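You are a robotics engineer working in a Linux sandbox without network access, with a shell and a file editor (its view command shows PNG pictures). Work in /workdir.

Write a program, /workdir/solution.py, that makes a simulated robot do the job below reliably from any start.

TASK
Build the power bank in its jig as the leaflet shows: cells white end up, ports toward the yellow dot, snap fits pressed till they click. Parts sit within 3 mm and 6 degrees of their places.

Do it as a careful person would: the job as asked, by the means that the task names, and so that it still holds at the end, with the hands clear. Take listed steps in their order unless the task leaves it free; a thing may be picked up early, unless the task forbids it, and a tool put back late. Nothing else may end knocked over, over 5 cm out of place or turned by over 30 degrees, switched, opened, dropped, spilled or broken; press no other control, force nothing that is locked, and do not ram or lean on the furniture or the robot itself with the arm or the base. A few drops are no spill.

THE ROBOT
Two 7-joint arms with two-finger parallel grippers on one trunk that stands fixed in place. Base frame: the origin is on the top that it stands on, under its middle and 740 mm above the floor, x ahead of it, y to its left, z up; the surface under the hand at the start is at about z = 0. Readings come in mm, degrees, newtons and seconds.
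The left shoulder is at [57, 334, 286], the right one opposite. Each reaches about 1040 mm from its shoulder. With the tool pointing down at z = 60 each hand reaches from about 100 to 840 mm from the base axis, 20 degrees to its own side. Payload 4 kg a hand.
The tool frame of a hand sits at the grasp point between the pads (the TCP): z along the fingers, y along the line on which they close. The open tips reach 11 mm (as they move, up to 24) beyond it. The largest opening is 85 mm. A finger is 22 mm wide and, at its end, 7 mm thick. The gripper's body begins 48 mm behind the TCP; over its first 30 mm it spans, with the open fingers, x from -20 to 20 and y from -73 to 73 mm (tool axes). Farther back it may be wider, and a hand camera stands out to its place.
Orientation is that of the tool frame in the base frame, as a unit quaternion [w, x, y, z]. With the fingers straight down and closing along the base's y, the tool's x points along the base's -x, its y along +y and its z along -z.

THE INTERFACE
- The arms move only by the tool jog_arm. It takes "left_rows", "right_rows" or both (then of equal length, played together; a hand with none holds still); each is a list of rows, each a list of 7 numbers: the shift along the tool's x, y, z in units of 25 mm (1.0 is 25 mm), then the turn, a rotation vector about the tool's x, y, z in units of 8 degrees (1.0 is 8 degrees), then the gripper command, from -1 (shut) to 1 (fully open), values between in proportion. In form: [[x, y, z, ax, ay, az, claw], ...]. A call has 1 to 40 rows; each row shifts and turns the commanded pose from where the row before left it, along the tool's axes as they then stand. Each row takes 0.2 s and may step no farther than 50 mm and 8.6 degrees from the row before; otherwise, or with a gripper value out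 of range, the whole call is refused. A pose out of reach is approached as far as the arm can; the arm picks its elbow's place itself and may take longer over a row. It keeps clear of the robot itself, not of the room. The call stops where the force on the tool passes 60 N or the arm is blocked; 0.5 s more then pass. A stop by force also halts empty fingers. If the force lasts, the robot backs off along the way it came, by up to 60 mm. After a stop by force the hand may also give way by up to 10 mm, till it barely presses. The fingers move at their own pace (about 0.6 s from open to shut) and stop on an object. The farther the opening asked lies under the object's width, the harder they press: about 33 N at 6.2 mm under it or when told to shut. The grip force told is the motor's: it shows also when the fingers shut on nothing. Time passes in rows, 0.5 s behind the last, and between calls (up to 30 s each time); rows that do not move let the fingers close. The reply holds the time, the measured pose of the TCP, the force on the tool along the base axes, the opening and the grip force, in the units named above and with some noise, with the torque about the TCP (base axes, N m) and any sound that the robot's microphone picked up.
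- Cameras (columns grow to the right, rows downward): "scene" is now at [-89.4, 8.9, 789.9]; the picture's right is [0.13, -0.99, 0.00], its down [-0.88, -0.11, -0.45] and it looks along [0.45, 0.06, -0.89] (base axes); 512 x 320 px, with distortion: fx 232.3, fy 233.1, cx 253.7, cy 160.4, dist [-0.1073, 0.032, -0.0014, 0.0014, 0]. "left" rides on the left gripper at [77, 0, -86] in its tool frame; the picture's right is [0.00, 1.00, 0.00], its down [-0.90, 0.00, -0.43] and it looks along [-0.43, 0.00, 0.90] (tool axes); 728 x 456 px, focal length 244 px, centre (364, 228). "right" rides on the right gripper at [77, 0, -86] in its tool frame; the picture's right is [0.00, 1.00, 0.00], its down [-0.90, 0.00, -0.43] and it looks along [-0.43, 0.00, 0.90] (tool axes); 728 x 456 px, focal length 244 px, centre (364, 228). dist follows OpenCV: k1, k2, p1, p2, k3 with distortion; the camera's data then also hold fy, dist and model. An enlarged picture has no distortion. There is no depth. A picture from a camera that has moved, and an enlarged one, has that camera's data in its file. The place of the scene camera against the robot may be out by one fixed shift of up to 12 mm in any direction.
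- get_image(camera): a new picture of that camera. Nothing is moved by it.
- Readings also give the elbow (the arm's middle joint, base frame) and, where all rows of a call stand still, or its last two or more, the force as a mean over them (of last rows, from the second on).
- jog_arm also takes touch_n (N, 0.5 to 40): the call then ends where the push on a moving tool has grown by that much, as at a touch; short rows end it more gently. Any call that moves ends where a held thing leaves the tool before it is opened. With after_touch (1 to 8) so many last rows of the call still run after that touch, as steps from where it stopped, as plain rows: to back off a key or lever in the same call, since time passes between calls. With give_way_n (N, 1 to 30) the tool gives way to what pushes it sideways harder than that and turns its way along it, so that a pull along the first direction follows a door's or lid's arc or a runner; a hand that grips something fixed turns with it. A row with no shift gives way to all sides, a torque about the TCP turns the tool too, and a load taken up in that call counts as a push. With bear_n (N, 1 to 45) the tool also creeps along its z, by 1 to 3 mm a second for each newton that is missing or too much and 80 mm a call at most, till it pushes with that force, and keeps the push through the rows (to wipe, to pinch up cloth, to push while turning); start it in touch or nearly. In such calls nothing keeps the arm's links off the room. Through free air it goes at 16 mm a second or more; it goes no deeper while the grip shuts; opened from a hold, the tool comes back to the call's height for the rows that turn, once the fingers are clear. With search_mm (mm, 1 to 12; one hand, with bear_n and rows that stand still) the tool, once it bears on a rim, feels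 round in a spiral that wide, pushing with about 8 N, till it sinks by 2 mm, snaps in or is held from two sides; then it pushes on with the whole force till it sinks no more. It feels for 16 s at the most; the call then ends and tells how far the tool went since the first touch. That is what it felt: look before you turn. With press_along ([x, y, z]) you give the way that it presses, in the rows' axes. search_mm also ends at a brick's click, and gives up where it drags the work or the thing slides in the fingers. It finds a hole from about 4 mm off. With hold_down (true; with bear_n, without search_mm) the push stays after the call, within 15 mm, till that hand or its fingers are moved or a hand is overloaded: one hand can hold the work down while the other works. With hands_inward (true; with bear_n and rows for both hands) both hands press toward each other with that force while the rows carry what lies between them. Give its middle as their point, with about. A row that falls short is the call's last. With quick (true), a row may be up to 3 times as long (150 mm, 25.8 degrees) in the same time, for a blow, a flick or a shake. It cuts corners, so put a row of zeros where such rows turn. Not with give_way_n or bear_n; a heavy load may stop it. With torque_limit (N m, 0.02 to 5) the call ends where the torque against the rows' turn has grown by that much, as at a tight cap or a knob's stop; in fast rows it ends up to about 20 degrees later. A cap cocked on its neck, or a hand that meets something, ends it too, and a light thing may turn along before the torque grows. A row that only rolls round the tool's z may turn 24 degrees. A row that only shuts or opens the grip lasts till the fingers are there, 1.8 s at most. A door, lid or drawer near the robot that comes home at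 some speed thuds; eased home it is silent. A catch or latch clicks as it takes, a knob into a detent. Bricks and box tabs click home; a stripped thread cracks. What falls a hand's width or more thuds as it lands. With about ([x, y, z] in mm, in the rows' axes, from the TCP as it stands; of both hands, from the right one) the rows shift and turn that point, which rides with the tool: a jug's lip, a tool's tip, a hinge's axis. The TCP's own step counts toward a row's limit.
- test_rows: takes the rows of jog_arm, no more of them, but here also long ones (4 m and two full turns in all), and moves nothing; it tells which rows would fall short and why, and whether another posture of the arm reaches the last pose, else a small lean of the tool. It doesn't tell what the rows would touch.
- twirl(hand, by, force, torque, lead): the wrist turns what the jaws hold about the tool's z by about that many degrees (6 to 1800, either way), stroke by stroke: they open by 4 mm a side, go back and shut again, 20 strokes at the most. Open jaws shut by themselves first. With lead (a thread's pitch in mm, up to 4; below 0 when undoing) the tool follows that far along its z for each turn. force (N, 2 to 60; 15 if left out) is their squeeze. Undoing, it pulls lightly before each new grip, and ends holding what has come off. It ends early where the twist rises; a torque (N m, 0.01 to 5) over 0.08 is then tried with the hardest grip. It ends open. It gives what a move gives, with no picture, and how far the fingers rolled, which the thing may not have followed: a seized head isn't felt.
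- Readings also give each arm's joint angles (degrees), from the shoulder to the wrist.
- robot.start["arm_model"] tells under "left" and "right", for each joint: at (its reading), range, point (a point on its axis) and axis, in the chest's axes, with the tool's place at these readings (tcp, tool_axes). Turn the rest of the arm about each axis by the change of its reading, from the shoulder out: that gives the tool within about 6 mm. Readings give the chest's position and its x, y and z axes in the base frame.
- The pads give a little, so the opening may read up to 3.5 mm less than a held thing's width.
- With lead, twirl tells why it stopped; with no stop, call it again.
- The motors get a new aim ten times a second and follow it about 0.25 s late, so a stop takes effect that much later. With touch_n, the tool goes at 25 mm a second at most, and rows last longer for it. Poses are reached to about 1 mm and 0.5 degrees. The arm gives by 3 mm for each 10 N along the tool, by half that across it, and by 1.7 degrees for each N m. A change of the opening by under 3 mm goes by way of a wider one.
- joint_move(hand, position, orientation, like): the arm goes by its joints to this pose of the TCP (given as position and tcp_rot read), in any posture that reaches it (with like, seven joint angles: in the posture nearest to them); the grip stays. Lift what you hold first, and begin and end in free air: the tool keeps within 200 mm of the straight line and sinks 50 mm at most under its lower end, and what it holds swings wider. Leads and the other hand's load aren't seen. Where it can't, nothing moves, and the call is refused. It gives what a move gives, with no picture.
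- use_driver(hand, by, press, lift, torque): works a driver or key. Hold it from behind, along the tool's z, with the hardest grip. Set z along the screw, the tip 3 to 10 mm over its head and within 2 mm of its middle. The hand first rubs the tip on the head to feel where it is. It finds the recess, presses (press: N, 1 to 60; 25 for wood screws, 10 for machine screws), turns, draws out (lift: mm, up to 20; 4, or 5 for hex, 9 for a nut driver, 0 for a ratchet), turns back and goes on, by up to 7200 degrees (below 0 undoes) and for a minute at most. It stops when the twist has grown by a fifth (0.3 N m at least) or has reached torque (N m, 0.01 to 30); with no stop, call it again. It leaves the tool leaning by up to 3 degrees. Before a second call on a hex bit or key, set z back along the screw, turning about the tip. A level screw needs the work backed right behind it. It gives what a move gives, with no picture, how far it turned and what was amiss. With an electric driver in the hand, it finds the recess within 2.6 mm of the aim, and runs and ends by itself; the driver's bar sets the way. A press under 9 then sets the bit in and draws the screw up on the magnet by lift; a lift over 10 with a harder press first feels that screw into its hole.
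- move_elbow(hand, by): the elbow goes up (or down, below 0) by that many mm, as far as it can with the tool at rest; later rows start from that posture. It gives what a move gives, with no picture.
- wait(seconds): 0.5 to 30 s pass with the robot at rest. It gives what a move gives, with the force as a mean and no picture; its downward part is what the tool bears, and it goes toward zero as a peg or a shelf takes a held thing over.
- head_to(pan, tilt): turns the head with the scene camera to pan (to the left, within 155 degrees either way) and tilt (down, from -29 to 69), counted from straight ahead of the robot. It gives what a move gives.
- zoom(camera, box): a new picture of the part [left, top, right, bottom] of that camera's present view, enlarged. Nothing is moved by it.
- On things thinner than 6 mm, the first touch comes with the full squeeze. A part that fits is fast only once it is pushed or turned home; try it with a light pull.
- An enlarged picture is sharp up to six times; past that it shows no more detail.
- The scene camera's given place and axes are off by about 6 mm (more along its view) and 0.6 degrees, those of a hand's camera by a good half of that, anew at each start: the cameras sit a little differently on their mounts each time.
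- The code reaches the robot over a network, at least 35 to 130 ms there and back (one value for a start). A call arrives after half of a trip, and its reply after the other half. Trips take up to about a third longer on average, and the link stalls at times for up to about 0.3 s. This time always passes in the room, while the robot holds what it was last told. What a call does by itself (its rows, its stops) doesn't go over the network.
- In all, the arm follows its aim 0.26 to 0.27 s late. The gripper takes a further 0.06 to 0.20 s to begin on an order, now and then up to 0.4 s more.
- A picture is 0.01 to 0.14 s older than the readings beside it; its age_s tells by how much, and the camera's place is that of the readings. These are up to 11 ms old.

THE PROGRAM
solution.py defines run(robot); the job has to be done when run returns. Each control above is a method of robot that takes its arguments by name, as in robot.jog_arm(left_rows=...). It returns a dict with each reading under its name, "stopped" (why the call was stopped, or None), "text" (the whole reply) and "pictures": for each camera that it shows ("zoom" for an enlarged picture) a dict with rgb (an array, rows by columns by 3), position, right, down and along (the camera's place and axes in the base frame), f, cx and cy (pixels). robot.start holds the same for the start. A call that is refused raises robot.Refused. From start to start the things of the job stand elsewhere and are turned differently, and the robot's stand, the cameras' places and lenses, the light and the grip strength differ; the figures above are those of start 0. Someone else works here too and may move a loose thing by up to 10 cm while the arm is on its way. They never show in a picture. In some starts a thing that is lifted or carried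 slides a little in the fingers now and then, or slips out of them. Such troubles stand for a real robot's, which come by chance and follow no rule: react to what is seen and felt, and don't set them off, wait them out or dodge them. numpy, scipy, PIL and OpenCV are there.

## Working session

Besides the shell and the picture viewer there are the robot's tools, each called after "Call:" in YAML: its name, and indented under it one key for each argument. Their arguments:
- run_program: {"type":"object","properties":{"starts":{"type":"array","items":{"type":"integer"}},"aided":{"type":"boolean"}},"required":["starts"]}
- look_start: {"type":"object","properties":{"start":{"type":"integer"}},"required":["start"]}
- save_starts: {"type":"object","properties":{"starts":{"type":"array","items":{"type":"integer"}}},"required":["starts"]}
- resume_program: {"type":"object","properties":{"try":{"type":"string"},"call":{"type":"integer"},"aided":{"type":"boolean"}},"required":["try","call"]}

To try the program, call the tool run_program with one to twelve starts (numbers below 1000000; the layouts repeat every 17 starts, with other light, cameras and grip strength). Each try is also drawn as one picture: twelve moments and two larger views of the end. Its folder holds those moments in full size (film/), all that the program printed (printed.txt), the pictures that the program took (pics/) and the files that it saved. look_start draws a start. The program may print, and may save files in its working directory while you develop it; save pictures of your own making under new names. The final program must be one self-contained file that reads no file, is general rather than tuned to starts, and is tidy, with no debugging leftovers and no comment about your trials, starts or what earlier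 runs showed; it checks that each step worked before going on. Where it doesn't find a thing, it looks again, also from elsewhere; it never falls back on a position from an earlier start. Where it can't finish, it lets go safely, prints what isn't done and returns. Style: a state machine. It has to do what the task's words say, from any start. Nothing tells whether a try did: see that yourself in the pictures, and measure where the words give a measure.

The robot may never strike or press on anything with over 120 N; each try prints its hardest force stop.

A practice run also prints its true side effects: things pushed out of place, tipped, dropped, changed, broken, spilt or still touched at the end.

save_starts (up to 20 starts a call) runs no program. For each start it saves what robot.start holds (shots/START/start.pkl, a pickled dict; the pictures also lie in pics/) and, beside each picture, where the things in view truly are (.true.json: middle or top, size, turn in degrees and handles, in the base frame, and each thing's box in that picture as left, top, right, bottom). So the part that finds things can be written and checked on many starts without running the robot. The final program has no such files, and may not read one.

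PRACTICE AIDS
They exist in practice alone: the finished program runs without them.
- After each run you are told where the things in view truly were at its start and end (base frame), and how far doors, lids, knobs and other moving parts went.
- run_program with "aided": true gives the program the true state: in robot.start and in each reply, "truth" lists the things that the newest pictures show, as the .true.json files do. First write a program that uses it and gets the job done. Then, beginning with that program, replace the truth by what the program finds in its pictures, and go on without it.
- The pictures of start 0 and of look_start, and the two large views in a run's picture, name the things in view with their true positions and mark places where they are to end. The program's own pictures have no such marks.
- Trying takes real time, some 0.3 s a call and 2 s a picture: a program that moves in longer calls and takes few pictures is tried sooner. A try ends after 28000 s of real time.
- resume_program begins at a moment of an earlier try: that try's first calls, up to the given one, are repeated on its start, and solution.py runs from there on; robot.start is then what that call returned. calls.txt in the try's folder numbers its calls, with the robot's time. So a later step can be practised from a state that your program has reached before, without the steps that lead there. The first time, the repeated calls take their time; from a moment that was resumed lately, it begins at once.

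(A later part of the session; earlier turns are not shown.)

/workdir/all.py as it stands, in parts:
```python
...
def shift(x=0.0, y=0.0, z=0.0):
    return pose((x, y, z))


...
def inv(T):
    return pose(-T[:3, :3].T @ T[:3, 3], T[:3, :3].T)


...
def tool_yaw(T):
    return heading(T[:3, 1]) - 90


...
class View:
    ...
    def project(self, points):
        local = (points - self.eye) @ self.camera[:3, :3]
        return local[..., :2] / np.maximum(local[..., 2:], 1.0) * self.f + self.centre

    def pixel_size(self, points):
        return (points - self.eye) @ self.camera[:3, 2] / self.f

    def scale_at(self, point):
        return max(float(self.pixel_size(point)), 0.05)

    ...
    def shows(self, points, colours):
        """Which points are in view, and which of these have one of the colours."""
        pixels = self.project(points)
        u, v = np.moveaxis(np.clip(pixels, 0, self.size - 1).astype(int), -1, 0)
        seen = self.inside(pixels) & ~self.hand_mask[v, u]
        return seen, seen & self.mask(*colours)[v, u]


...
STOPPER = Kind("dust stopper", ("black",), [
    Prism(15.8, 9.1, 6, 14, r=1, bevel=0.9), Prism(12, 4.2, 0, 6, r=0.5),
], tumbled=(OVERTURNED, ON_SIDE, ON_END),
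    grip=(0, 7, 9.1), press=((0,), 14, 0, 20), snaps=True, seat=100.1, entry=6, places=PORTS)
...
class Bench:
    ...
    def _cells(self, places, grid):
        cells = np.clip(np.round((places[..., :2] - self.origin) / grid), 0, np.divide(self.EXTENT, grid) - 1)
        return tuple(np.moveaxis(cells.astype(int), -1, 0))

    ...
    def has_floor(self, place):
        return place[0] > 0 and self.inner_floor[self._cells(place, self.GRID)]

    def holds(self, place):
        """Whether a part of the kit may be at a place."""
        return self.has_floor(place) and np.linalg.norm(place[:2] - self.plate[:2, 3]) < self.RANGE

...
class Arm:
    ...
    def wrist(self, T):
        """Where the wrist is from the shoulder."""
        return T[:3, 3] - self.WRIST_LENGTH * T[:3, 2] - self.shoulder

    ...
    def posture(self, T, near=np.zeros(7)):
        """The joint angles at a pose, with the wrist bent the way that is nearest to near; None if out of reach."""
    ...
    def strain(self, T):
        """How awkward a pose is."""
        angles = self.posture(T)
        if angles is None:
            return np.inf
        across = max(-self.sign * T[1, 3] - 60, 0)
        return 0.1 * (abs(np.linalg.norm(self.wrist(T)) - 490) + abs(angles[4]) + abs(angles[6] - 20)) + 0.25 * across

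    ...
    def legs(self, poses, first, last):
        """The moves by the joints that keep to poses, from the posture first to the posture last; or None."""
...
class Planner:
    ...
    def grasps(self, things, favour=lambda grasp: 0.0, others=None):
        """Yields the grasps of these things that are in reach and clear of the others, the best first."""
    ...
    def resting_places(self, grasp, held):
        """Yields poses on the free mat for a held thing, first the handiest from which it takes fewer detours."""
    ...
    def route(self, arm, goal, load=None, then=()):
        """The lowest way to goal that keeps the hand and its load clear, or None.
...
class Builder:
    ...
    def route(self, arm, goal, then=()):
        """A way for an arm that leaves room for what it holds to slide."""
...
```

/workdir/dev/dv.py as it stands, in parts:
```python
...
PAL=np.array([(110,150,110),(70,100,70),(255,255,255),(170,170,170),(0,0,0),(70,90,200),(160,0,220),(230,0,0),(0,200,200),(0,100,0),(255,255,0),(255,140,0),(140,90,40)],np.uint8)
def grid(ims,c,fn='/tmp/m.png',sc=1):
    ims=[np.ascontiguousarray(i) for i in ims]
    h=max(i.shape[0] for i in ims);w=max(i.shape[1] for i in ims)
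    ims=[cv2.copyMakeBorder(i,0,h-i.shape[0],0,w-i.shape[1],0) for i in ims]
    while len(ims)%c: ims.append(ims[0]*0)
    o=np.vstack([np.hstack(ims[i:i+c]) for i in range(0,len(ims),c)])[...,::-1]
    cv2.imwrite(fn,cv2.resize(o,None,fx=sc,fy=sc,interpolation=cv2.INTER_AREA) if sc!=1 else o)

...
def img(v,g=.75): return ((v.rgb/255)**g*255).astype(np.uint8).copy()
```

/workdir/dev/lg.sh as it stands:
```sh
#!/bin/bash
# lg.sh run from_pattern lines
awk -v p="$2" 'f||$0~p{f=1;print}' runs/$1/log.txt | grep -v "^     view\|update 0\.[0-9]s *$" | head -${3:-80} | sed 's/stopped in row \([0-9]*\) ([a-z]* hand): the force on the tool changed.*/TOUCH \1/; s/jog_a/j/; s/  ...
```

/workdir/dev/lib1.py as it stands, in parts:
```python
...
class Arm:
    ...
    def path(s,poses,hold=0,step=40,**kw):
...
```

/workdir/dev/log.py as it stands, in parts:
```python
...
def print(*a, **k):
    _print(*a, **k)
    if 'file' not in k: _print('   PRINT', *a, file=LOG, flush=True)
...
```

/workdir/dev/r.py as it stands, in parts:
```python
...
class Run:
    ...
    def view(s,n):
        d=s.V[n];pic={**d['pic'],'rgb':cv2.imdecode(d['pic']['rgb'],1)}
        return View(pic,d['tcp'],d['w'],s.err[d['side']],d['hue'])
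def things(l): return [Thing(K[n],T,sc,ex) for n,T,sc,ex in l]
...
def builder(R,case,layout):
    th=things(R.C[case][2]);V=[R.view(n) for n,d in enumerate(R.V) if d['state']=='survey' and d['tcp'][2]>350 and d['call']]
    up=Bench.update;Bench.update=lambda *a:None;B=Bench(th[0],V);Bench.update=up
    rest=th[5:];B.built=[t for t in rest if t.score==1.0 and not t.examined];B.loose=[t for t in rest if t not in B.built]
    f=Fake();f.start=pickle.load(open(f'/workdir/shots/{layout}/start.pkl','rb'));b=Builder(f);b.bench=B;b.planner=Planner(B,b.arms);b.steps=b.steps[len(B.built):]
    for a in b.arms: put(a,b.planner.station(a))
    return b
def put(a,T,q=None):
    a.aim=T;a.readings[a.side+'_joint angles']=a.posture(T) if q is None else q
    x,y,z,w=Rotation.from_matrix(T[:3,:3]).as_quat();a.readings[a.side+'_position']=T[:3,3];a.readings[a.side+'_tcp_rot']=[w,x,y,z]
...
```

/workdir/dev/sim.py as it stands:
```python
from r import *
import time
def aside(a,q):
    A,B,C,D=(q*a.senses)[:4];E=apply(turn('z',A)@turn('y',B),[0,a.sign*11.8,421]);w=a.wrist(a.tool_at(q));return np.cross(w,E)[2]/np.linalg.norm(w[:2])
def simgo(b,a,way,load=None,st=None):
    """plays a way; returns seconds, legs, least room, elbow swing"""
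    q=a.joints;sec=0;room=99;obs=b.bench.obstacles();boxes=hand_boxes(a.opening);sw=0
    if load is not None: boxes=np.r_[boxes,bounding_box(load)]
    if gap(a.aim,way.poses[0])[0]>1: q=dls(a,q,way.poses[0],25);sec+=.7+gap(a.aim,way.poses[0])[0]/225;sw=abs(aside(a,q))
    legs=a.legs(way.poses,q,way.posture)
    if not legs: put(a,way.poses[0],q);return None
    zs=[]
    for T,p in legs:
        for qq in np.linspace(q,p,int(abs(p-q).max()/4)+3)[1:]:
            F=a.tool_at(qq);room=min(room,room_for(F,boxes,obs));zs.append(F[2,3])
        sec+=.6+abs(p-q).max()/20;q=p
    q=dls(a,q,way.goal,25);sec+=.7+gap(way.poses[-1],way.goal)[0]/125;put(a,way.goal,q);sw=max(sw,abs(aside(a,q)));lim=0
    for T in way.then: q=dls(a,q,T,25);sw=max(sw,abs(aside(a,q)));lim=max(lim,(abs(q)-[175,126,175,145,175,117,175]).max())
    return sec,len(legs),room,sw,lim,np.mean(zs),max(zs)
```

View /workdir/runs/025_start70/film.png

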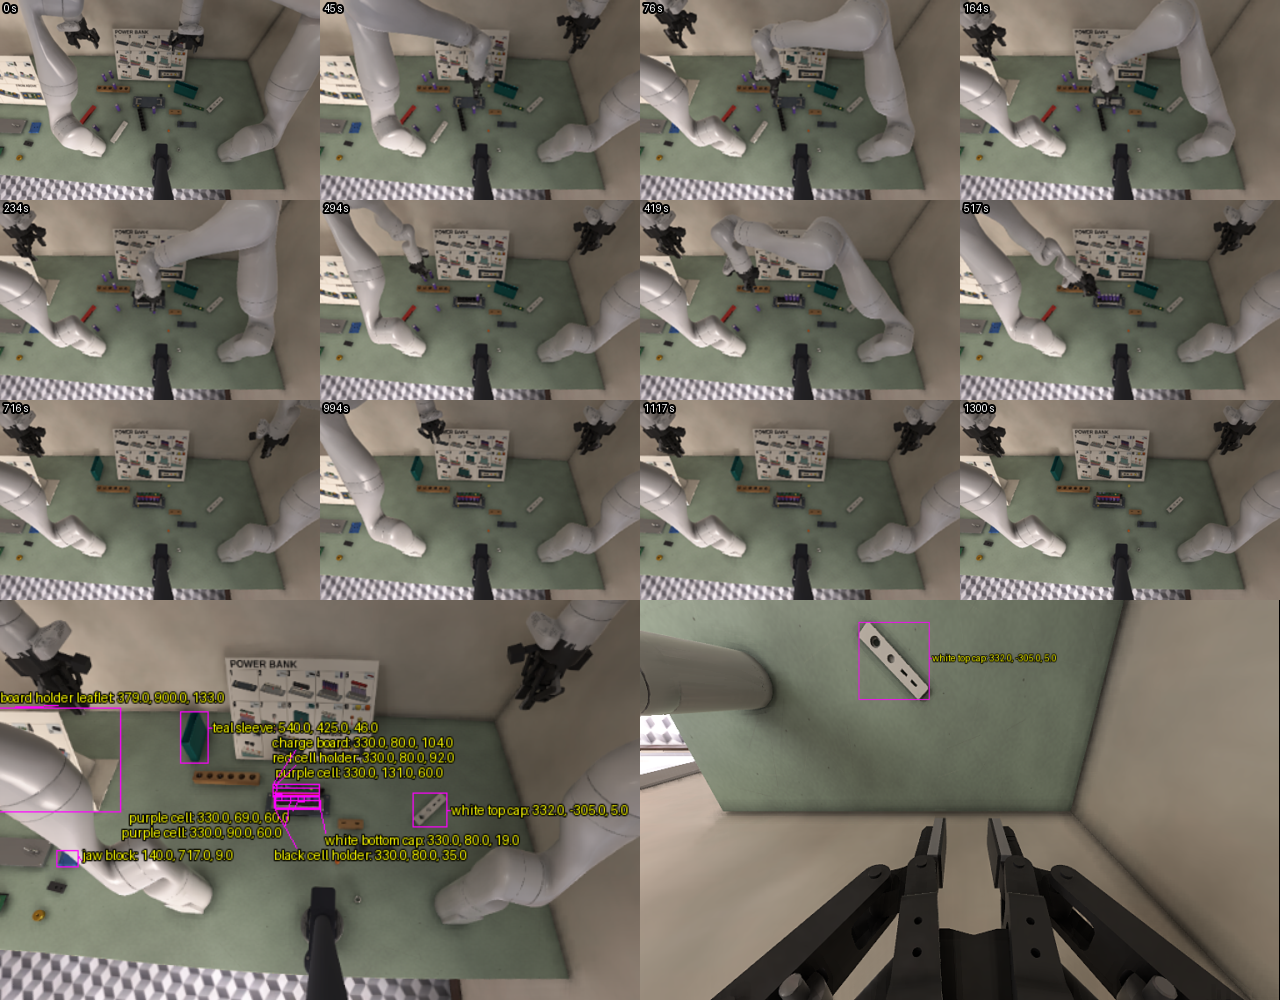

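```bash
cd /workdir/dev; cat > x.py <<'E'
from r import *
R=Run('025_start70')
P=np.array([68,-88,5.5]);ims=[]
for n,d in enumerate(R.V):
    v=R.view(n);seen,_=v.shows(P[None],())
    if seen[0] and v.pixel_size(P)>0:
        print(n,d['state'],d['side'],d['tcp'],v.scale_at(P))
        u,w=v.project(P).astype(int);r=int(40/v.scale_at(P))
        for im in (img(v),PAL[v.labels]):
            ims.append(cv2.resize(cv2.copyMakeBorder(im,r,r,r,r,0)[w:w+2*r,u:u+2*r],(170,170),interpolation=cv2.INTER_NEAREST))
grid(ims[:48],8)
b=builder(R,43-1 if R.C[42][0]=='update' else 41,2);print(b.bench.has_floor(P),b.bench.holds(P))
E
timeout 500 python3 x.py; cd ..; grep -A4 "^SEARCH" runs/025_start70/log.txt | grep -c view; grep -c "^SEARCH" runs/025_start70/log.txt
```

```text
9 survey right [440.6 -53.6 363.6] 1.0808514933239166
42 carry left [287.4 144.2 174. ] 0.6359135426406591
43 carry left [287.8 145.1 174.8] 0.6328713965338317
60 search right [250.2 -84.7 289.6] 0.6143842508470259
68 search left [155.   10.6 289.8] 0.7124707407003799
86 search left [155.1  10.5 289.7] 0.7126149341450638
104 search left [155.1  10.9 290.1] 0.713250623459528
False False
37
49
```

View /tmp/m.png

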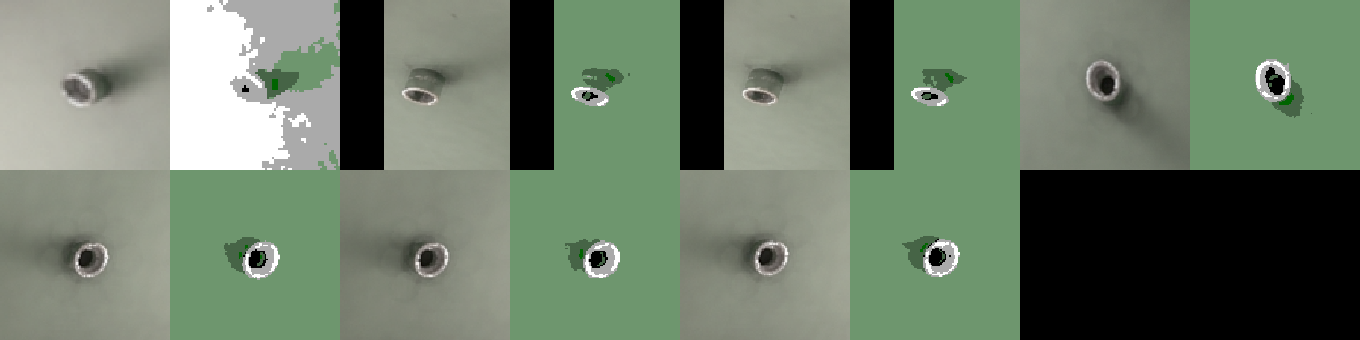

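```bash
cd /workdir/dev; cat > x.py <<'E'
from r import *
ims=[]
for f in sorted(glob.glob('/workdir/runs/02[135]*')):
    try: R=Run(os.path.basename(f))
    except Exception as e: continue
    k=next(k for k,c in enumerate(R.C) if c[0]=='update')
    b=builder(R,k,0);B=b.bench
    fl=ndimage.binary_dilation(B.inner_floor,iterations=2)
    hull=np.zeros(fl.shape,np.uint8);cv2.fillConvexPoly(hull,cv2.convexHull(cv2.findNonZero(fl.astype(np.uint8))),1)
    im=np.zeros(fl.shape+(3,),np.uint8);im[hull>0]=(200,60,60);im[fl]=(90,160,90)
    for t in B.fixed: im[B._cells(t.surface,10)]=(255,255,255)
    x,y=B.plate[:2,3]
    im[B._cells(np.array([(x+365,yy) for yy in range(-900,900,20)]+[(xx,y-666) for xx in range(0,900,20)]),10)]=(0,0,255)
    im=cv2.resize(im[::-1,::-1],None,fx=1.5,fy=1.5,interpolation=0);cv2.putText(im,f[-2:],(2,14),0,.5,(255,255,0));ims.append(im)
grid(ims,5)
E
timeout 500 python3 x.py
```

```text
Traceback (most recent call last):
  File "/workdir/dev/x.py", line 6, in <module>
    k=next(k for k,c in enumerate(R.C) if c[0]=='update')
StopIteration
```

View /tmp/m.png

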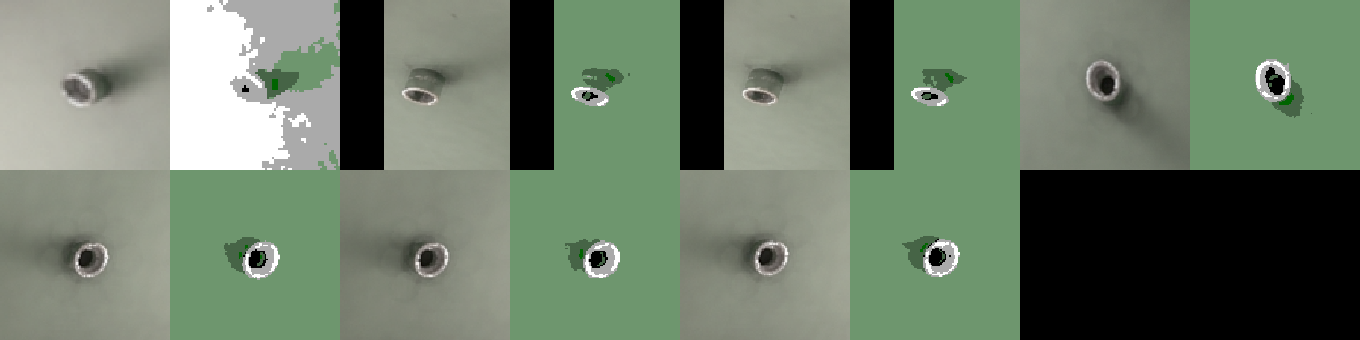

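```bash
cd /workdir/dev; sed -i "s/    k=next(k for k,c in enumerate(R.C) if c\[0\]=='update')/    k=next((k for k,c in enumerate(R.C) if c[0]=='update'),None)\n    if k is None: continue/" x.py; timeout 500 python3 x.py
```

```text
(no output)
```

View /tmp/m.png

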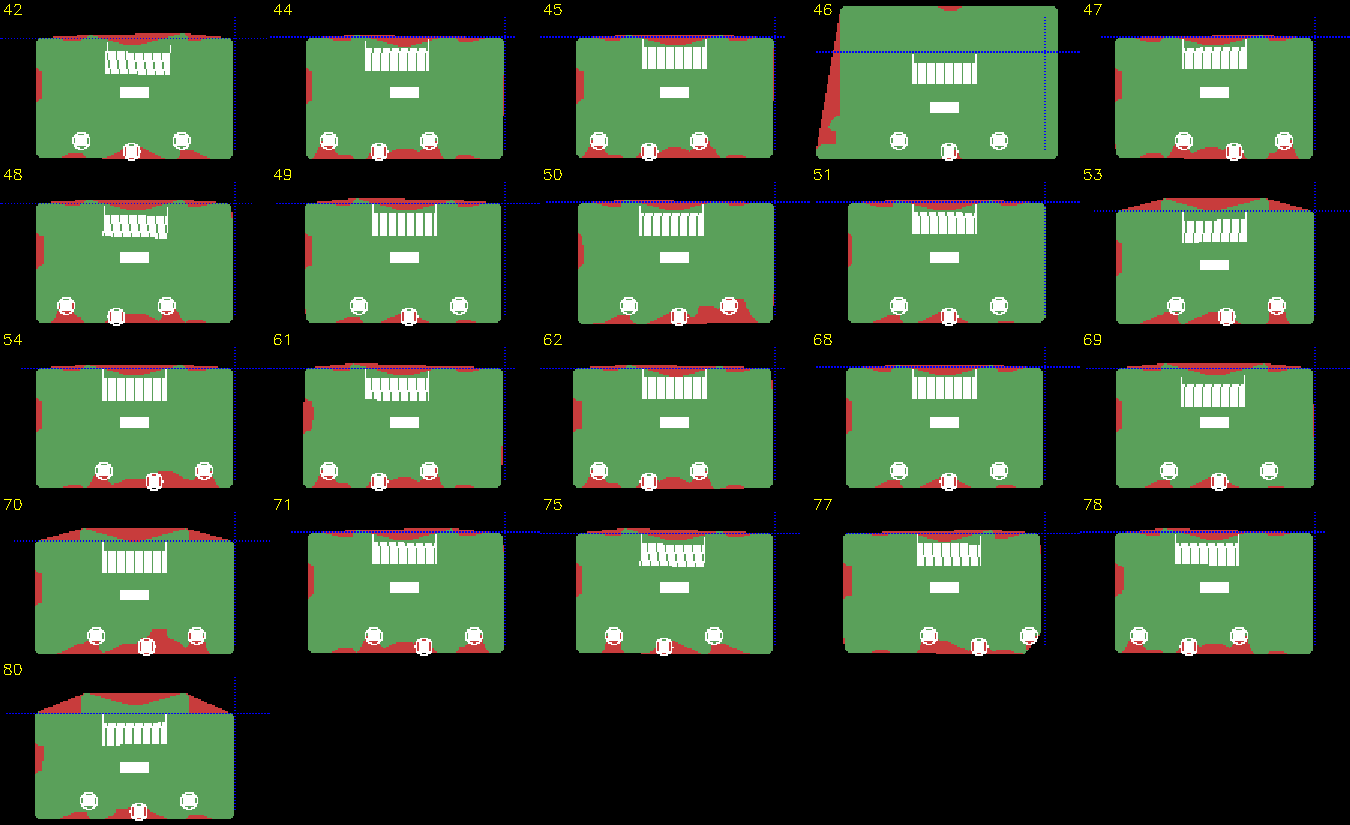

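```bash
cd /workdir; dev/lg.sh 025_start71 "CHOOSE dust stopper@1" 120 250
```

```text
CHOOSE dust stopper@1 t=877
 #565 880.6 l j n=1 [380. 171.1 164.1] w 20.9 F [ 0. -0.2 -0.4] 
 #566 882.7 l joint n=0 [363.6 48.3 162.1] w 20.9 F [0.5 0.4 1.3] 
 #567 884.2 l joint n=0 [321. -32.5 130.5] w 20.9 F [ 0.1 -1.2 -0.3] 
 #569 885.1 l j n=1 [320.4 -32.8 112.2] w 20.9 F [-0.1 0. 0.1] 
 grasp left dust stopper [372.1 24. 7. ] yaw 84.0 s 0.80 tool [370.69 10.38 30.63] yaw 84 lean -30 open 21 w 9.1 detours 0 cost 127
EXAMINE dust stopper@1 t=885
 update 1.8s 
 #572 888.8 l j n=3 [367.9 -11.5 70.6] w 20.9 F [-0.1 -0.8 -0.5] 
 measure case 72 dust stopper [372.1 24. 7. ] yaw 84.0 s 0.80 -> dust stopper [376.9 21.1 7. ] yaw 16.8 tilt 180.0 lvl 0.0 s 0.61 7.5s TRUE [380.0, 172.0, 121.0] yaw -90.0 tilt 0
CHOOSE dust stopper@1 t=890
 #575 895.0 l j n=2 [368.4 -10.7 131.2] w 20.9 F [-0.2 -0.1 -0.5] 
 #576 896.2 l joint n=0 [403.4 24.3 154. ] w 20.9 F [-0.1 0. 0.5] 
 #577 897.3 l joint n=0 [434.6 64.3 154. ] w 20.9 F [0. 0.1 0.2] 
 #578 898.4 l joint n=0 [461.1 107.3 143. ] w 20.9 F [-0.4 0.1 -0.7] 
 #579 903.0 l joint n=0 [383.1 573.4 339.9] w 20.9 F [ 0.2 -0.2 0.7] 
 #580 904.0 l joint n=0 [365.9 587.5 339.6] w 20.9 F [0.2 0.7 0.3] 
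 #581 905.7 r joint n=0 [ 462.5 -425. 339.4] w 27.4 F [-0.3 -0.6 0.4] 
 #582 908.7 r joint n=0 [ 599.9 -481.2 311.8] w 27.4 F [-0.7 -0.1 0.4] 
 #583 910.4 r joint n=0 [ 663.8 -415.4 301.5] w 27.4 F [-0.5 0.6 -0.1] 
 #584 911.5 r joint n=0 [ 676.4 -382.7 294.1] w 27.4 F [-0.3 0.7 1.2] 
 #585 913.9 r joint n=0 [ 683.7 -346.1 282.8] w 27.4 F [-0.2 -0.7 0.5] 
 #586 918.8 r joint n=0 [ 685.5 -306.9 269.7] w 27.4 F [ 0. -0.2 0. ] 
 #587 920.1 r joint n=0 [ 679.4 -265.8 253.6] w 27.4 F [-0.5 0.2 0.8] 
 #588 921.2 r joint n=0 [ 667.5 -227.1 236.1] w 27.4 F [ 0.8 -1.1 -0.2] 
 #589 922.6 r joint n=0 [ 624.3 -152.9 198.5] w 27.4 F [ 0.2 -0.3 -0.7] 
 #590 924.4 r joint n=0 [519.9 -74.5 150.8] w 27.4 F [ 0.6 -0.4 0.8] 
 #591 925.9 r joint n=0 [445.1 -51.5 132.3] w 27.4 F [ 0. 0. -0.9] 
 #593 926.9 r j n=2 [444.9 -52.3 84.7] w 27.4 F [-0.2 -0.5 0.3] 
 grasp right dust stopper [376.9 21.1 7. ] yaw 16.8 tilt 180.0 lvl 0.0 s 0.80 tool [381.62 5.37 24.81] yaw -73 lean 50 open 28 w 15.8 detours 2 cost 437
EXAMINE dust stopper@1 t=927
 update 3.1s 
 #596 931.2 r j n=3 [391.4 -28.4 53.1] w 27.4 F [-0.6 -0.3 -0.2] 
 measure case 74 dust stopper [376.9 21.1 7. ] yaw 16.8 tilt 180.0 lvl 0.0 s 0.80 -> dust stopper [375.5 24. 4.6] yaw -64.3 tilt 90.0 lvl 0.0 s 0.90 3.3s TRUE [380.0, 172.0, 121.0] yaw -90.0 tilt 0
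CHOOSE dust stopper@1 t=932
 grasp right dust stopper [375.5 24. 4.6] yaw -64.3 tilt 90.0 lvl 0.0 s 0.90 tool [383.92 6.49 24.81] yaw -64 lean 50 open 28 w 15.8 detours 1 cost 194
TAKE dust stopper@1 t=932
 #599 936.9 r j n=2 [398.3 -25.6 52.9] w 27.4 F [-0.6 -0.3 -0.1] 
 #600 937.9 r j n=2 [387.8 -1.9 33. ] w 27.4 F [ 0.5 -0.1 -0.3] 
 #601 939.3 r j n=4 {'t': 5} [384.1 6.2 24.7] w 27.4 F [-0.5 0.5 1. ] 
 #602 940.5 r j n=2 [384.2 6.2 24.6] w 15.9 F [-0.2 0. 0.2] 
 #603 941.7 r j n=3 {'t': 8} [383.3 6.9 39.4] w 15.9 F [-0.5 0.2 -0.2] 
CARRY dust stopper@1 t=942
DETOUR dust stopper@1 t=942
 #604 950.1 r j n=3 [381.9 7.4 156.4] w 15.9 F [ 1. -0.6 -0.5] 
 #605 951.5 r joint n=0 [455.7 81.2 157.3] w 15.9 F [-0.6 0. 0.2] 
 #606 953.4 r joint n=0 [523.1 174.8 141.1] w 15.9 F [0.1 0.2 0. ] 
 #607 954.9 r joint n=0 [543.2 221.4 140.5] w 15.9 F [-0.2 0.2 -0.6] 
 #608 956.0 r joint n=0 [545. 237.9 139.9] w 15.9 F [-0.1 0.8 0. ] 
 #609 958.9 r joint n=0 [541. 249.7 139.8] w 15.9 F [ 0.7 -0.3 -0.4] 
 PRINT DETOUR: joint_move was refused: it found no way there; nothing moved
 #610 960.5 r j n=5 {'t': 8} [540.7 249.6 159.1] w 15.9 F [-0.5 -0.2 0.7] 
CARRY dust stopper@1 t=960
DETOUR dust stopper@1 t=960
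 #611 969.1 r j n=1 [541. 250.5 184.8] w 15.9 F [-0.9 0.7 -0.7] 
 PRINT DETOUR: the right arm cannot go on from here
 #612 970.8 r j n=5 {'t': 8} [541.4 249.6 203.4] w 15.9 F [0.1 0.6 0.2] 
CARRY dust stopper@1 t=971
DETOUR dust stopper@1 t=971
 #613 981.6 r j n=2 [540.4 249.7 270.3] w 15.9 F [0.3 1.1 0. ] 
 PRINT DETOUR: the right arm cannot go on from here
CARRY dust stopper@1 t=982
DETOUR dust stopper@1 t=982
 #614 993.8 r j n=1 [541.6 249.4 278.1] w 15.9 F [ 1. 0.2 -0.2] 
 PRINT DETOUR: the right arm cannot go on from here
CARRY dust stopper@1 t=994
DETOUR dust stopper@1 t=994
 #615 1004.9 r j n=1 [541.4 249.9 286.7] w 15.9 F [0. 0. 0.5] 
 PRINT DETOUR: the right arm cannot go on from here
CARRY dust stopper@1 t=1005
DETOUR dust stopper@1 t=1005
 #616 1028.7 r j n=1 [540.9 249.4 289.1] w 15.9 F [-0.2 0.6 0.6] 
 PRINT DETOUR: joint_move was refused: it found no way there; nothing moved
CARRY dust stopper@1 t=1029
DETOUR dust stopper@1 t=1029
 #617 1050.3 r j n=1 [542.2 249.5 289.9] w 15.9 F [0.1 0.6 0.8] 
 PRINT DETOUR: joint_move was refused: it found no way there; nothing moved
CARRY dust stopper@1 t=1050
DETOUR dust stopper@1 t=1050
 #618 1070.0 r j n=1 [541.5 249.7 291.8] w 15.9 F [0.3 0.3 0.5] 
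 PRINT DETOUR: joint_move was refused: it found no way there; nothing moved
CARRY dust stopper@1 t=1070
DETOUR dust stopper@1 t=1070
 #619 1084.6 r j n=1 [541.6 250. 294.9] w 15.9 F [-1. -0.3 1. ] 
 PRINT DETOUR: joint_move was refused: it found no way there; nothing moved
CARRY dust stopper@1 t=1085
DETOUR dust stopper@1 t=1085
 #620 1099.5 r j n=1 [541.7 250.1 296.4] w 15.9 F [ 0.4 0.2 -0.1] 
 PRINT DETOUR: joint_move was refused: it found no way there; nothing moved
CARRY dust stopper@1 t=1100
DETOUR dust stopper@1 t=1100
 #621 1110.8 r j n=1 [541.6 250.3 298.7] w 15.9 F [ 0.6 0.5 -0.1] 
 PRINT DETOUR: joint_move was refused: it found no way there; nothing moved
CARRY dust stopper@1 t=1111
DETOUR dust stopper@1 t=1111
 #622 1125.9 r j n=1 [541.9 249.1 299.4] w 15.9 F [ 0.5 0.3 -0.1] 
 PRINT DETOUR: joint_move was refused: it found no way there; nothing moved
CARRY dust stopper@1 t=1126
DETOUR dust stopper@1 t=1126
 #623 1139.2 r j n=1 [541.7 249.3 300.3] w 15.9 F [0.9 0.2 0. ] 
 PRINT DETOUR: the right arm cannot go on from here
CARRY dust stopper@1 t=1139
DETOUR dust stopper@1 t=1139
 PRINT DETOUR: there is no free spot for the dust stopper
CARRY dust stopper@1 t=1139
DETOUR dust stopper@1 t=1139
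 PRINT DETOUR: there is no free spot for the dust stopper
CARRY dust stopper@1 t=1139
DETOUR dust stopper@1 t=1139
 PRINT DETOUR: there is no free spot for the dust stopper
CARRY dust stopper@1 t=1139
DETOUR dust stopper@1 t=1139
 #624 1170.0 r j n=1 [541.6 249.1 308.5] w 15.9 F [-1.4 1.2 0.2] 
 PRINT DETOUR: joint_move was refused: it found no way there; nothing moved
CARRY dust stopper@1 t=1170
DETOUR dust stopper@1 t=1170
 #625 1200.8 r j n=1 [541.7 250. 315.3] w 15.9 F [ 0.4 -0.3 0.2] 
 PRINT DETOUR: the right arm cannot go on from here
CARRY dust stopper@1 t=1201
DETOUR dust stopper@1 t=1201
```

```bash
cd /workdir; grep -n -B12 -A6 "PRINT" runs/025_start78/log.txt | grep -v "view " | cut -c1-230
```

```text
911-     #690 1144.4 l joint n=0  [189.8 -50.3  61.7] w 14.5 F [-0.5  1.1  0.3]   
912-     #692 1145.4 l jog_a n=1  [190.7 -51.4  40.4] w 14.5 F [ 0.5  0.2 -0.8]   
913-     #693 1148.5 l jog_a n=14 {'touch_n': 2} [190.5 -50.1  24.1] w 14.5 F [-0.2  0.4  0.6]  stopped in row 12 (left hand): the force on the tool changed by as much as was asked; the commanded pose now lies on the row's line, a
914-     #694 1149.7 l jog_a n=2  [190.5 -50.1  24.1] w 22.9 F [-0.3 -0.1 -0.2]   
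915-     #695 1150.9 l jog_a n=3  [191.  -50.7  53.1] w 22.9 F [-0.6  0.3  0.1]   
916-CHOOSE dust stopper@1 t=1151 real=1559 cpu=252
917-     #696 1153.2 l jog_a n=2  [190.  -51.2 130.2] w 27.7 F [-0.5 -0.5 -0.2]   
918-     #697 1154.6 l joint n=0  [173.9 -27.  130.3] w 27.2 F [0.5 0.3 0.7]   
919-     #698 1156.4 l joint n=0  [158.1 -10.8 132.5] w 27.2 F [-0.1  0.4  1. ]   
920-     #699 1159.1 l joint n=0  [149.5 -10.5 136.1] w 27.4 F [ 0.7 -0.4 -0.5]   
921-     #700 1161.9 l joint n=0  [151.1 -62.9 135.5] w 27.1 F [-0.3  0.9  0.1]   
922-     #701 1163.4 l joint n=0  [145.6 -92.9 134.3] w 27.1 F [ 0.5 -0.9  0.6]   
923:   PRINT CHOOSE: joint_move was refused: it found no way there; nothing moved
924-     #702 1164.9 l jog_a n=4 {'touch_n': 8} [146.  -93.  154.7] w 27.1 F [-0.5 -0.3  0.4]   
925-CHOOSE dust stopper@1 t=1165 real=1571 cpu=253
926:   PRINT CHOOSE: joint_move was refused: it found no way there; nothing moved
927-     #703 1167.7 l jog_a n=5 {'touch_n': 8} [146.  -92.1 175.3] w 27.6 F [ 1.2  0.8 -0.5]   
928-CHOOSE dust stopper@1 t=1168 real=1575 cpu=254
929-     #704 1170.1 l joint n=0  [ 145.3 -100.7  173.8] w 27.1 F [-0.3  0.2 -0.3]   
930:   PRINT CHOOSE: joint_move was refused: it found no way there; nothing moved
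931-     #705 1171.7 l jog_a n=4 {'touch_n': 8} [ 144.2 -101.5  193.5] w 27.7 F [0.2 0.5 0.8]   
932-CHOOSE dust stopper@1 t=1172 real=1579 cpu=256
933-     #706 1174.4 l joint n=0  [147.4 -96.9 194.3] w 27.1 F [ 0.1  0.4 -1. ]   
934-     #707 1180.4 l joint n=0  [150.9 -72.1 129.2] w 27.1 F [-0.6  1.2  0.5]   
935-     #709 1181.9 l jog_a n=1  [151.1 -72.8 123.5] w 25.7 F [ 0.2 -0.5  0. ]   
936-   grasp left dust stopper [190.  -50.    4.6] yaw -150.0 tilt 90.0 lvl 0.0 s 0.80 tool [190.  -50.   25.1] yaw -240 lean -0 open 26 w 14.0 detours 2 cost 399
--
974-CHOOSE dust stopper@1 t=1229 real=1646 cpu=270
975-   grasp left dust stopper [239.  -49.6   4.5] yaw -150.0 tilt 90.0 lvl 0.0 s 0.85 tool [222.14 -59.31  24.81] yaw -150 lean 50 open 28 w 15.8 detours 1 cost 168
976-TAKE dust stopper@1 t=1229 real=1647 cpu=272
977-     #740 1233.4 l jog_a n=1  [192.7 -77.1  54.8] w 28.2 F [0.4 0.  0.4]   
978-     #741 1234.4 l jog_a n=2  [213.5 -64.2  31.8] w 28.2 F [ 1.1 -0.1  0. ]   
979-     #742 1235.3 l joint n=0  [214.4 -64.5  31.9] w 28.2 F [-0.3 -0.5 -0.1]   
980-     #743 1236.8 l jog_a n=4 {'touch_n': 5} [223.2 -58.4  24.1] w 28.2 F [-0.1  0.7 -0.4]   
981-     #744 1238.2 l jog_a n=2  [222.6 -58.9  24.3] w 16.0 F [0.9 0.7 0.3]   
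982-     #745 1239.5 l jog_a n=3 {'touch_n': 8} [222.1 -58.5  38.4] w 16.0 F [0.5 0.6 0.4]   
983-CARRY dust stopper@1 t=1240 real=1655 cpu=272
984-DETOUR dust stopper@1 t=1240 real=1655 cpu=272
985-     #746 1246.0 l jog_a n=1  [222.3 -57.   62.6] w 16.0 F [-0.9 -0.1  0.5]   
986:   PRINT DETOUR: joint_move was refused: it found no way there; nothing moved
987-     #747 1247.6 l jog_a n=4 {'touch_n': 8} [222.9 -59.4  83.3] w 16.0 F [0.3 0.3 0.4]   
988-CARRY dust stopper@1 t=1248 real=1671 cpu=277
989-DETOUR dust stopper@1 t=1248 real=1671 cpu=277
990-     #748 1256.3 l jog_a n=1  [222.8 -59.5  83.1] w 16.0 F [-0.8 -0.2  0.6]   
991-     #749 1257.8 l joint n=0  [223.8 -26.9  83.4] w 16.0 F [ 0.2 -0.2  0.1]   
992-     #750 1259.9 l joint n=0  [222.8   9.8  65.2] w 16.0 F [-0.1  0.   0.3]   
--
1038-     #790 1315.9 l jog_a n=3 {'touch_n': 4} [ 380.2 -149.   152.5] w 9.1 F [-0.8 -0.2 -0.3]   
1039-     #791 1317.7 l jog_a n=10 {'touch_n': 3} [ 379.7 -150.3  149.2] w 9.1 F [-1.  -0.7 -0.5]  stopped in row 6 (left hand): the force on the tool changed by as much as was asked; the commanded pose now lies on the row's line,
1040-     #792 1320.2 l jog_a n=9 {'bear_n': 7, 'give_way_n': 1} [ 380.1 -150.5  144.7] w 9.1 F [-1.   1.1  7.4] HEARD snap  
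1041-     #793 1321.1 l joint n=0  [ 380.2 -150.5  144.7] w 9.1 F [-0.2 -0.4  0.5]   
1042-     #794 1322.4 l jog_a n=2  [ 380.2 -150.5  144.7] w 18.0 F [-0.1 -0.2  0.2]   
1043-     #795 1323.2 l jog_a n=1  [ 379.6 -150.6  157.5] w 18.0 F [0.3 0.3 0.9]   
1044-ADVANCE dust stopper@1 t=1323 real=1766 cpu=292
1045-CHOOSE  t=1323 real=1766 cpu=292
1046-WITHDRAW  t=1323 real=1766 cpu=292
1047-     #796 1324.3 l jog_a n=1  [ 379.5 -150.3  169.7] w 18.0 F [-0.1  0.3  0.5]   
1048-     #797 1327.7 l joint n=0  [466.2 277.5 340.1] w 18.0 F [0.2 0.3 0.5]   
1049-     #798 1328.7 l joint n=0  [458.2 294.9 339.7] w 18.0 F [ 0.9 -1.   0.5]   
1050:   PRINT The power bank is built.
```

```bash
cd /workdir; ls runs/025_start71; sed -n '600,625p' runs/025_start71/calls.txt | cut -c1-330
```

```text
calls.txt
data.pkl
film
film.png
log.txt
pics
printed.txt
solution.py
600 937.9 s jog_arm
601 939.3 s jog_arm
602 940.5 s jog_arm
603 941.7 s jog_arm
604 950.1 s jog_arm
605 951.5 s joint_move
606 953.4 s joint_move
607 954.9 s joint_move
608 956.0 s joint_move
609 958.9 s joint_move
610 960.5 s jog_arm
611 969.1 s jog_arm
612 970.8 s jog_arm
613 981.6 s jog_arm
614 993.8 s jog_arm
615 1004.9 s jog_arm
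616 1028.7 s jog_arm
617 1050.3 s jog_arm
618 1070.0 s jog_arm
619 1084.6 s jog_arm
620 1099.5 s jog_arm
621 1110.8 s jog_arm
622 1125.9 s jog_arm
623 1139.2 s jog_arm
624 1170.0 s jog_arm
625 1200.8 s jog_arm
```

View /workdir/runs/025_start71/film.png

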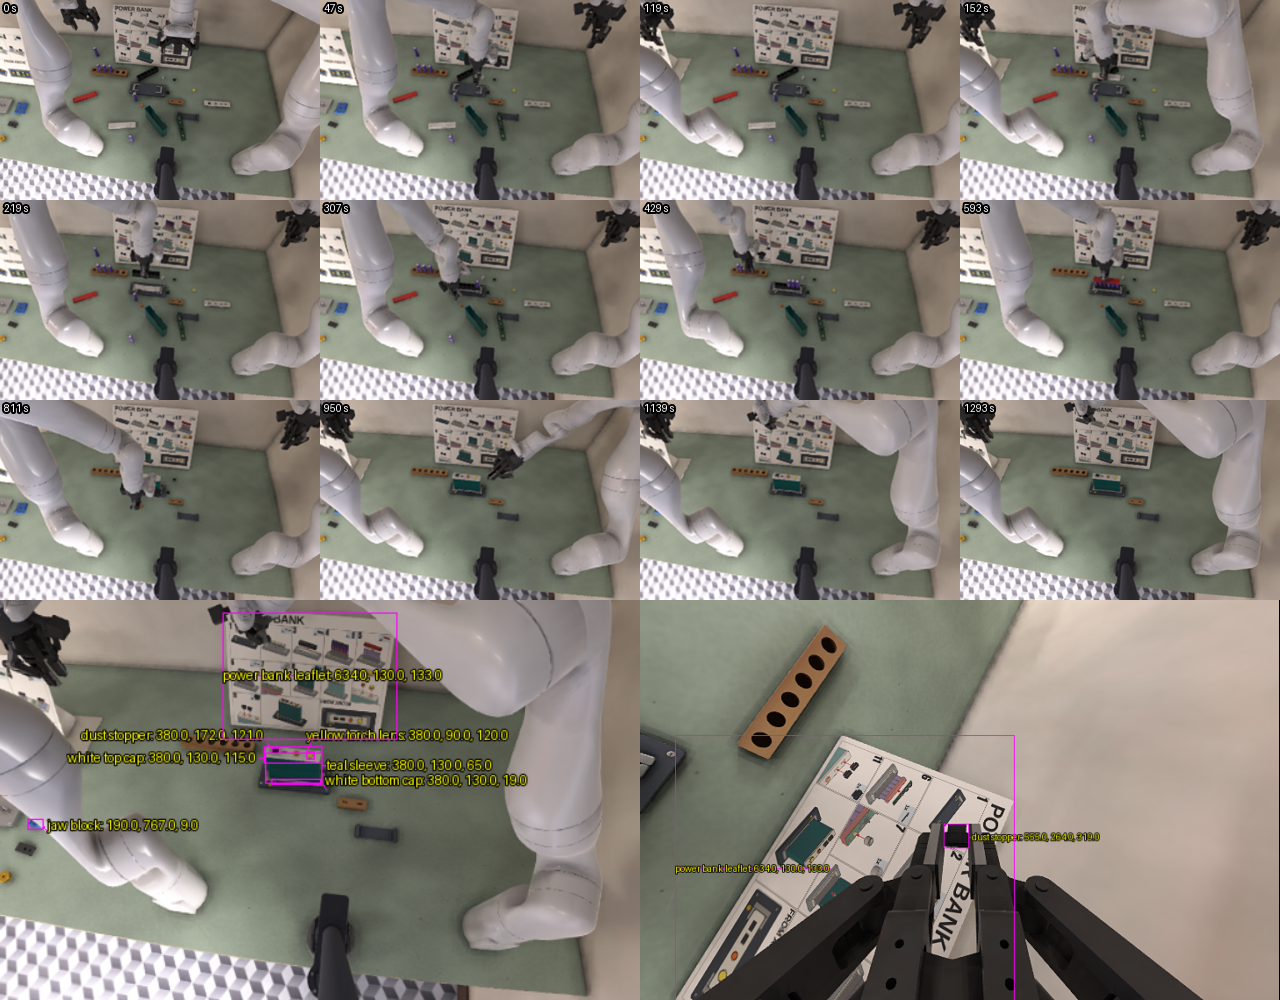

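```bash
cd /workdir/dev; cat > x.py <<'E'
from sim import *
R=Run('025_start71')
b=builder(R,73,3);B=b.bench
t=things(R.C[74][4])[0];B.loose=[x for x in B.loose if x.kind is not STOPPER]+[t]
a=b.arms[1]
g=min((g for g in b.planner.grasps([t]) if g.arm is a),key=lambda g:np.linalg.norm(g.tool[:3,3]-(383.9,6.5,24.8)))
print(g.tool[:3,3],g.cost,g.detours)
put(a,shift(z=14)@g.tool);a.opening=0;a.readings['right_gripper_width']=15.9;b.arm=a;b.grasp=g;b.held=g.held;B.loose.remove(t)
t0=time.time()
for n,place in enumerate(islice(b.planner.resting_places(g,b.held),6)):
    tool=place@inv(b.held);way=b.route(a,shift(z=12)@tool,(tool,))
    print(n,place[:3,3],tool_yaw(tool),a.posture(tool),a.strain(tool),way is not None,time.time()-t0)
    if way and n<2:
        q=a.posture(way.poses[0],a.joints);print('   ',way.poses[0][:3,3],q)
        for T,p in a.legs(way.poses,q,way.posture): print('   ',T[:3,3],p,np.linalg.norm(a.wrist(T)))
E
timeout 500 python3 x.py
```

```text
[383.92   6.49  24.81] 258.676602400509 1
0 [440. -50.   0.] -240.00000000000003 [ 10.48  53.81   0.    95.96 -46.68  56.37 -34.74] 10.978417629647831 True 6.1839070320129395
    [383.92   6.49 200.  ] [ 16.12  34.17   0.   104.44 124.57 -66.54 -45.29]
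    [391.07   7.97 200.  ] [ 15.89  30.89   0.   110.67 118.13 -59.36 -45.77] 427.2181487272526
    [411.07   7.77 199.53] [ 15.67  29.08   0.   114.26 111.53 -53.31 -45.92] 408.89163782610655
    [475.26 -20.69 200.24] [ 14.99  25.09   0.   121.34  91.8  -38.31 -46.58] 371.94168786796564
    [525.38 -79.46 198.89] [ 14.31  22.19   0.   125.02  72.89 -25.64 -48.2 ] 352.3038655742437
    [ 545.98 -127.29  194.19] [ 13.86  20.83   0.   125.92  61.31 -17.26 -50.26] 347.485421202462
    [ 553.84 -175.88  185.13] [ 13.41  20.02   0.   125.64  52.49  -8.32 -55.04] 348.9916102923328
    [ 552.43 -198.38  178.8 ] [ 13.19  19.85   0.   125.07  55.5   -3.58 -64.82] 352.02769089271084
    [ 547.32 -218.34  171.3 ] [ 12.96  19.88   0.   124.23   2.28   1.88 -18.37] 356.51477755398497
    [ 538.6  -234.66  162.81] [ 12.73  20.11   0.   123.13  19.42   6.95 -42.3 ] 362.38586261300543
    [ 526.61 -246.19  153.66] [ 12.51  20.58   0.   121.78  16.81  12.38 -46.47] 369.56941208423837
    [ 511.92 -251.87  145.6 ] [ 12.28  21.14   0.   120.1   11.76  18.25 -48.24] 378.4941125026667
    [ 478.14 -242.56  145.6 ] [ 11.83  21.58   0.   114.98   0.03  32.9  -50.19] 405.2099287858306
    [ 435.96 -175.59  148.75] [ 11.16  26.64   0.   106.64 -18.93  51.84 -52.07] 447.3735296294478
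    [ 431.44 -106.43  200.  ] [ 10.7   29.73   0.    96.88 -31.67  68.34 -54.17] 494.122910491968
    [450.13 -67.55 200.  ] [ 10.48  36.03   0.    91.14 -39.3   73.05 -51.74] 520.1838999695904
1 [240.  50.   0.] -30.000000000000014 [91.11 53.25  0.   97.73 39.74 59.41 28.84] 4.906705600752052 True 7.375078201293945
    [383.92   6.49 157.41] [ 16.12  38.9    0.   106.19 122.02 -62.98 -39.3 ]
    [456.12  80.72 157.41] [ 23.62  40.28   0.    98.35 115.85 -51.52 -34.53] 487.2591057435117
    [522.74 175.01 141.48] [ 34.86  44.22   0.    91.96 104.38 -30.04 -23.22] 516.512584085182
    [542.97 221.1  140.79] [ 42.36  45.8    0.    88.81  98.88 -15.53 -18.35] 530.4094192530783
    [545.02 237.55 140.18] [ 46.11  46.4    0.    87.61  99.63  -8.28 -19.5 ] 535.5737856882803
    [541.49 249.17 139.51] [ 49.86  46.81   0.    86.66 147.42  -1.8  -67.73] 539.6482312809296
    [532.35 255.82 138.85] [53.61 47.    0.   85.95 65.05  6.71 14.18] 542.6691205150024
    [497.79 254.13 146.04] [61.11 45.91  0.   84.96 62.81 21.59 15.71] 546.8591281046596
    [411.16 215.62 176.08] [72.36 41.54  0.   84.27 50.13 45.57 28.76] 549.7636765537153
    [337.99 167.99 176.08] [79.86 40.    0.   86.35 44.55 59.12 33.89] 540.9985453592678
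    [299.36 138.07 173.02] [83.61 39.5   0.   88.22 41.62 64.89 36.17] 532.9687946182187
    [222.45  60.13 137.82] [91.11 40.88  0.   96.13 35.72 70.49 38.27] 497.5897104332687
2 [440. -75.   0.] -240.00000000000003 [  7.63  53.54   0.    96.82 -45.14  56.99 -33.05] 10.262161893764716 True 9.025124073028564
3 [215.  50.   0.] -30.000000000000014 [94.03 53.33  0.   97.49 37.77 60.43 27.68] 4.705603563225826 True 10.524268388748169
4 [ 390. -100.    0.] -60.0 [ 62.26  52.25   0.   101.02  39.86  58.    26.64] 6.182516941093138 True 11.924286842346191
5 [465. -75.   0.] -240.00000000000003 [  7.26  55.31   0.    91.36 -43.32  59.77 -35.91] 12.843372350263005 True 13.578324317932129
```

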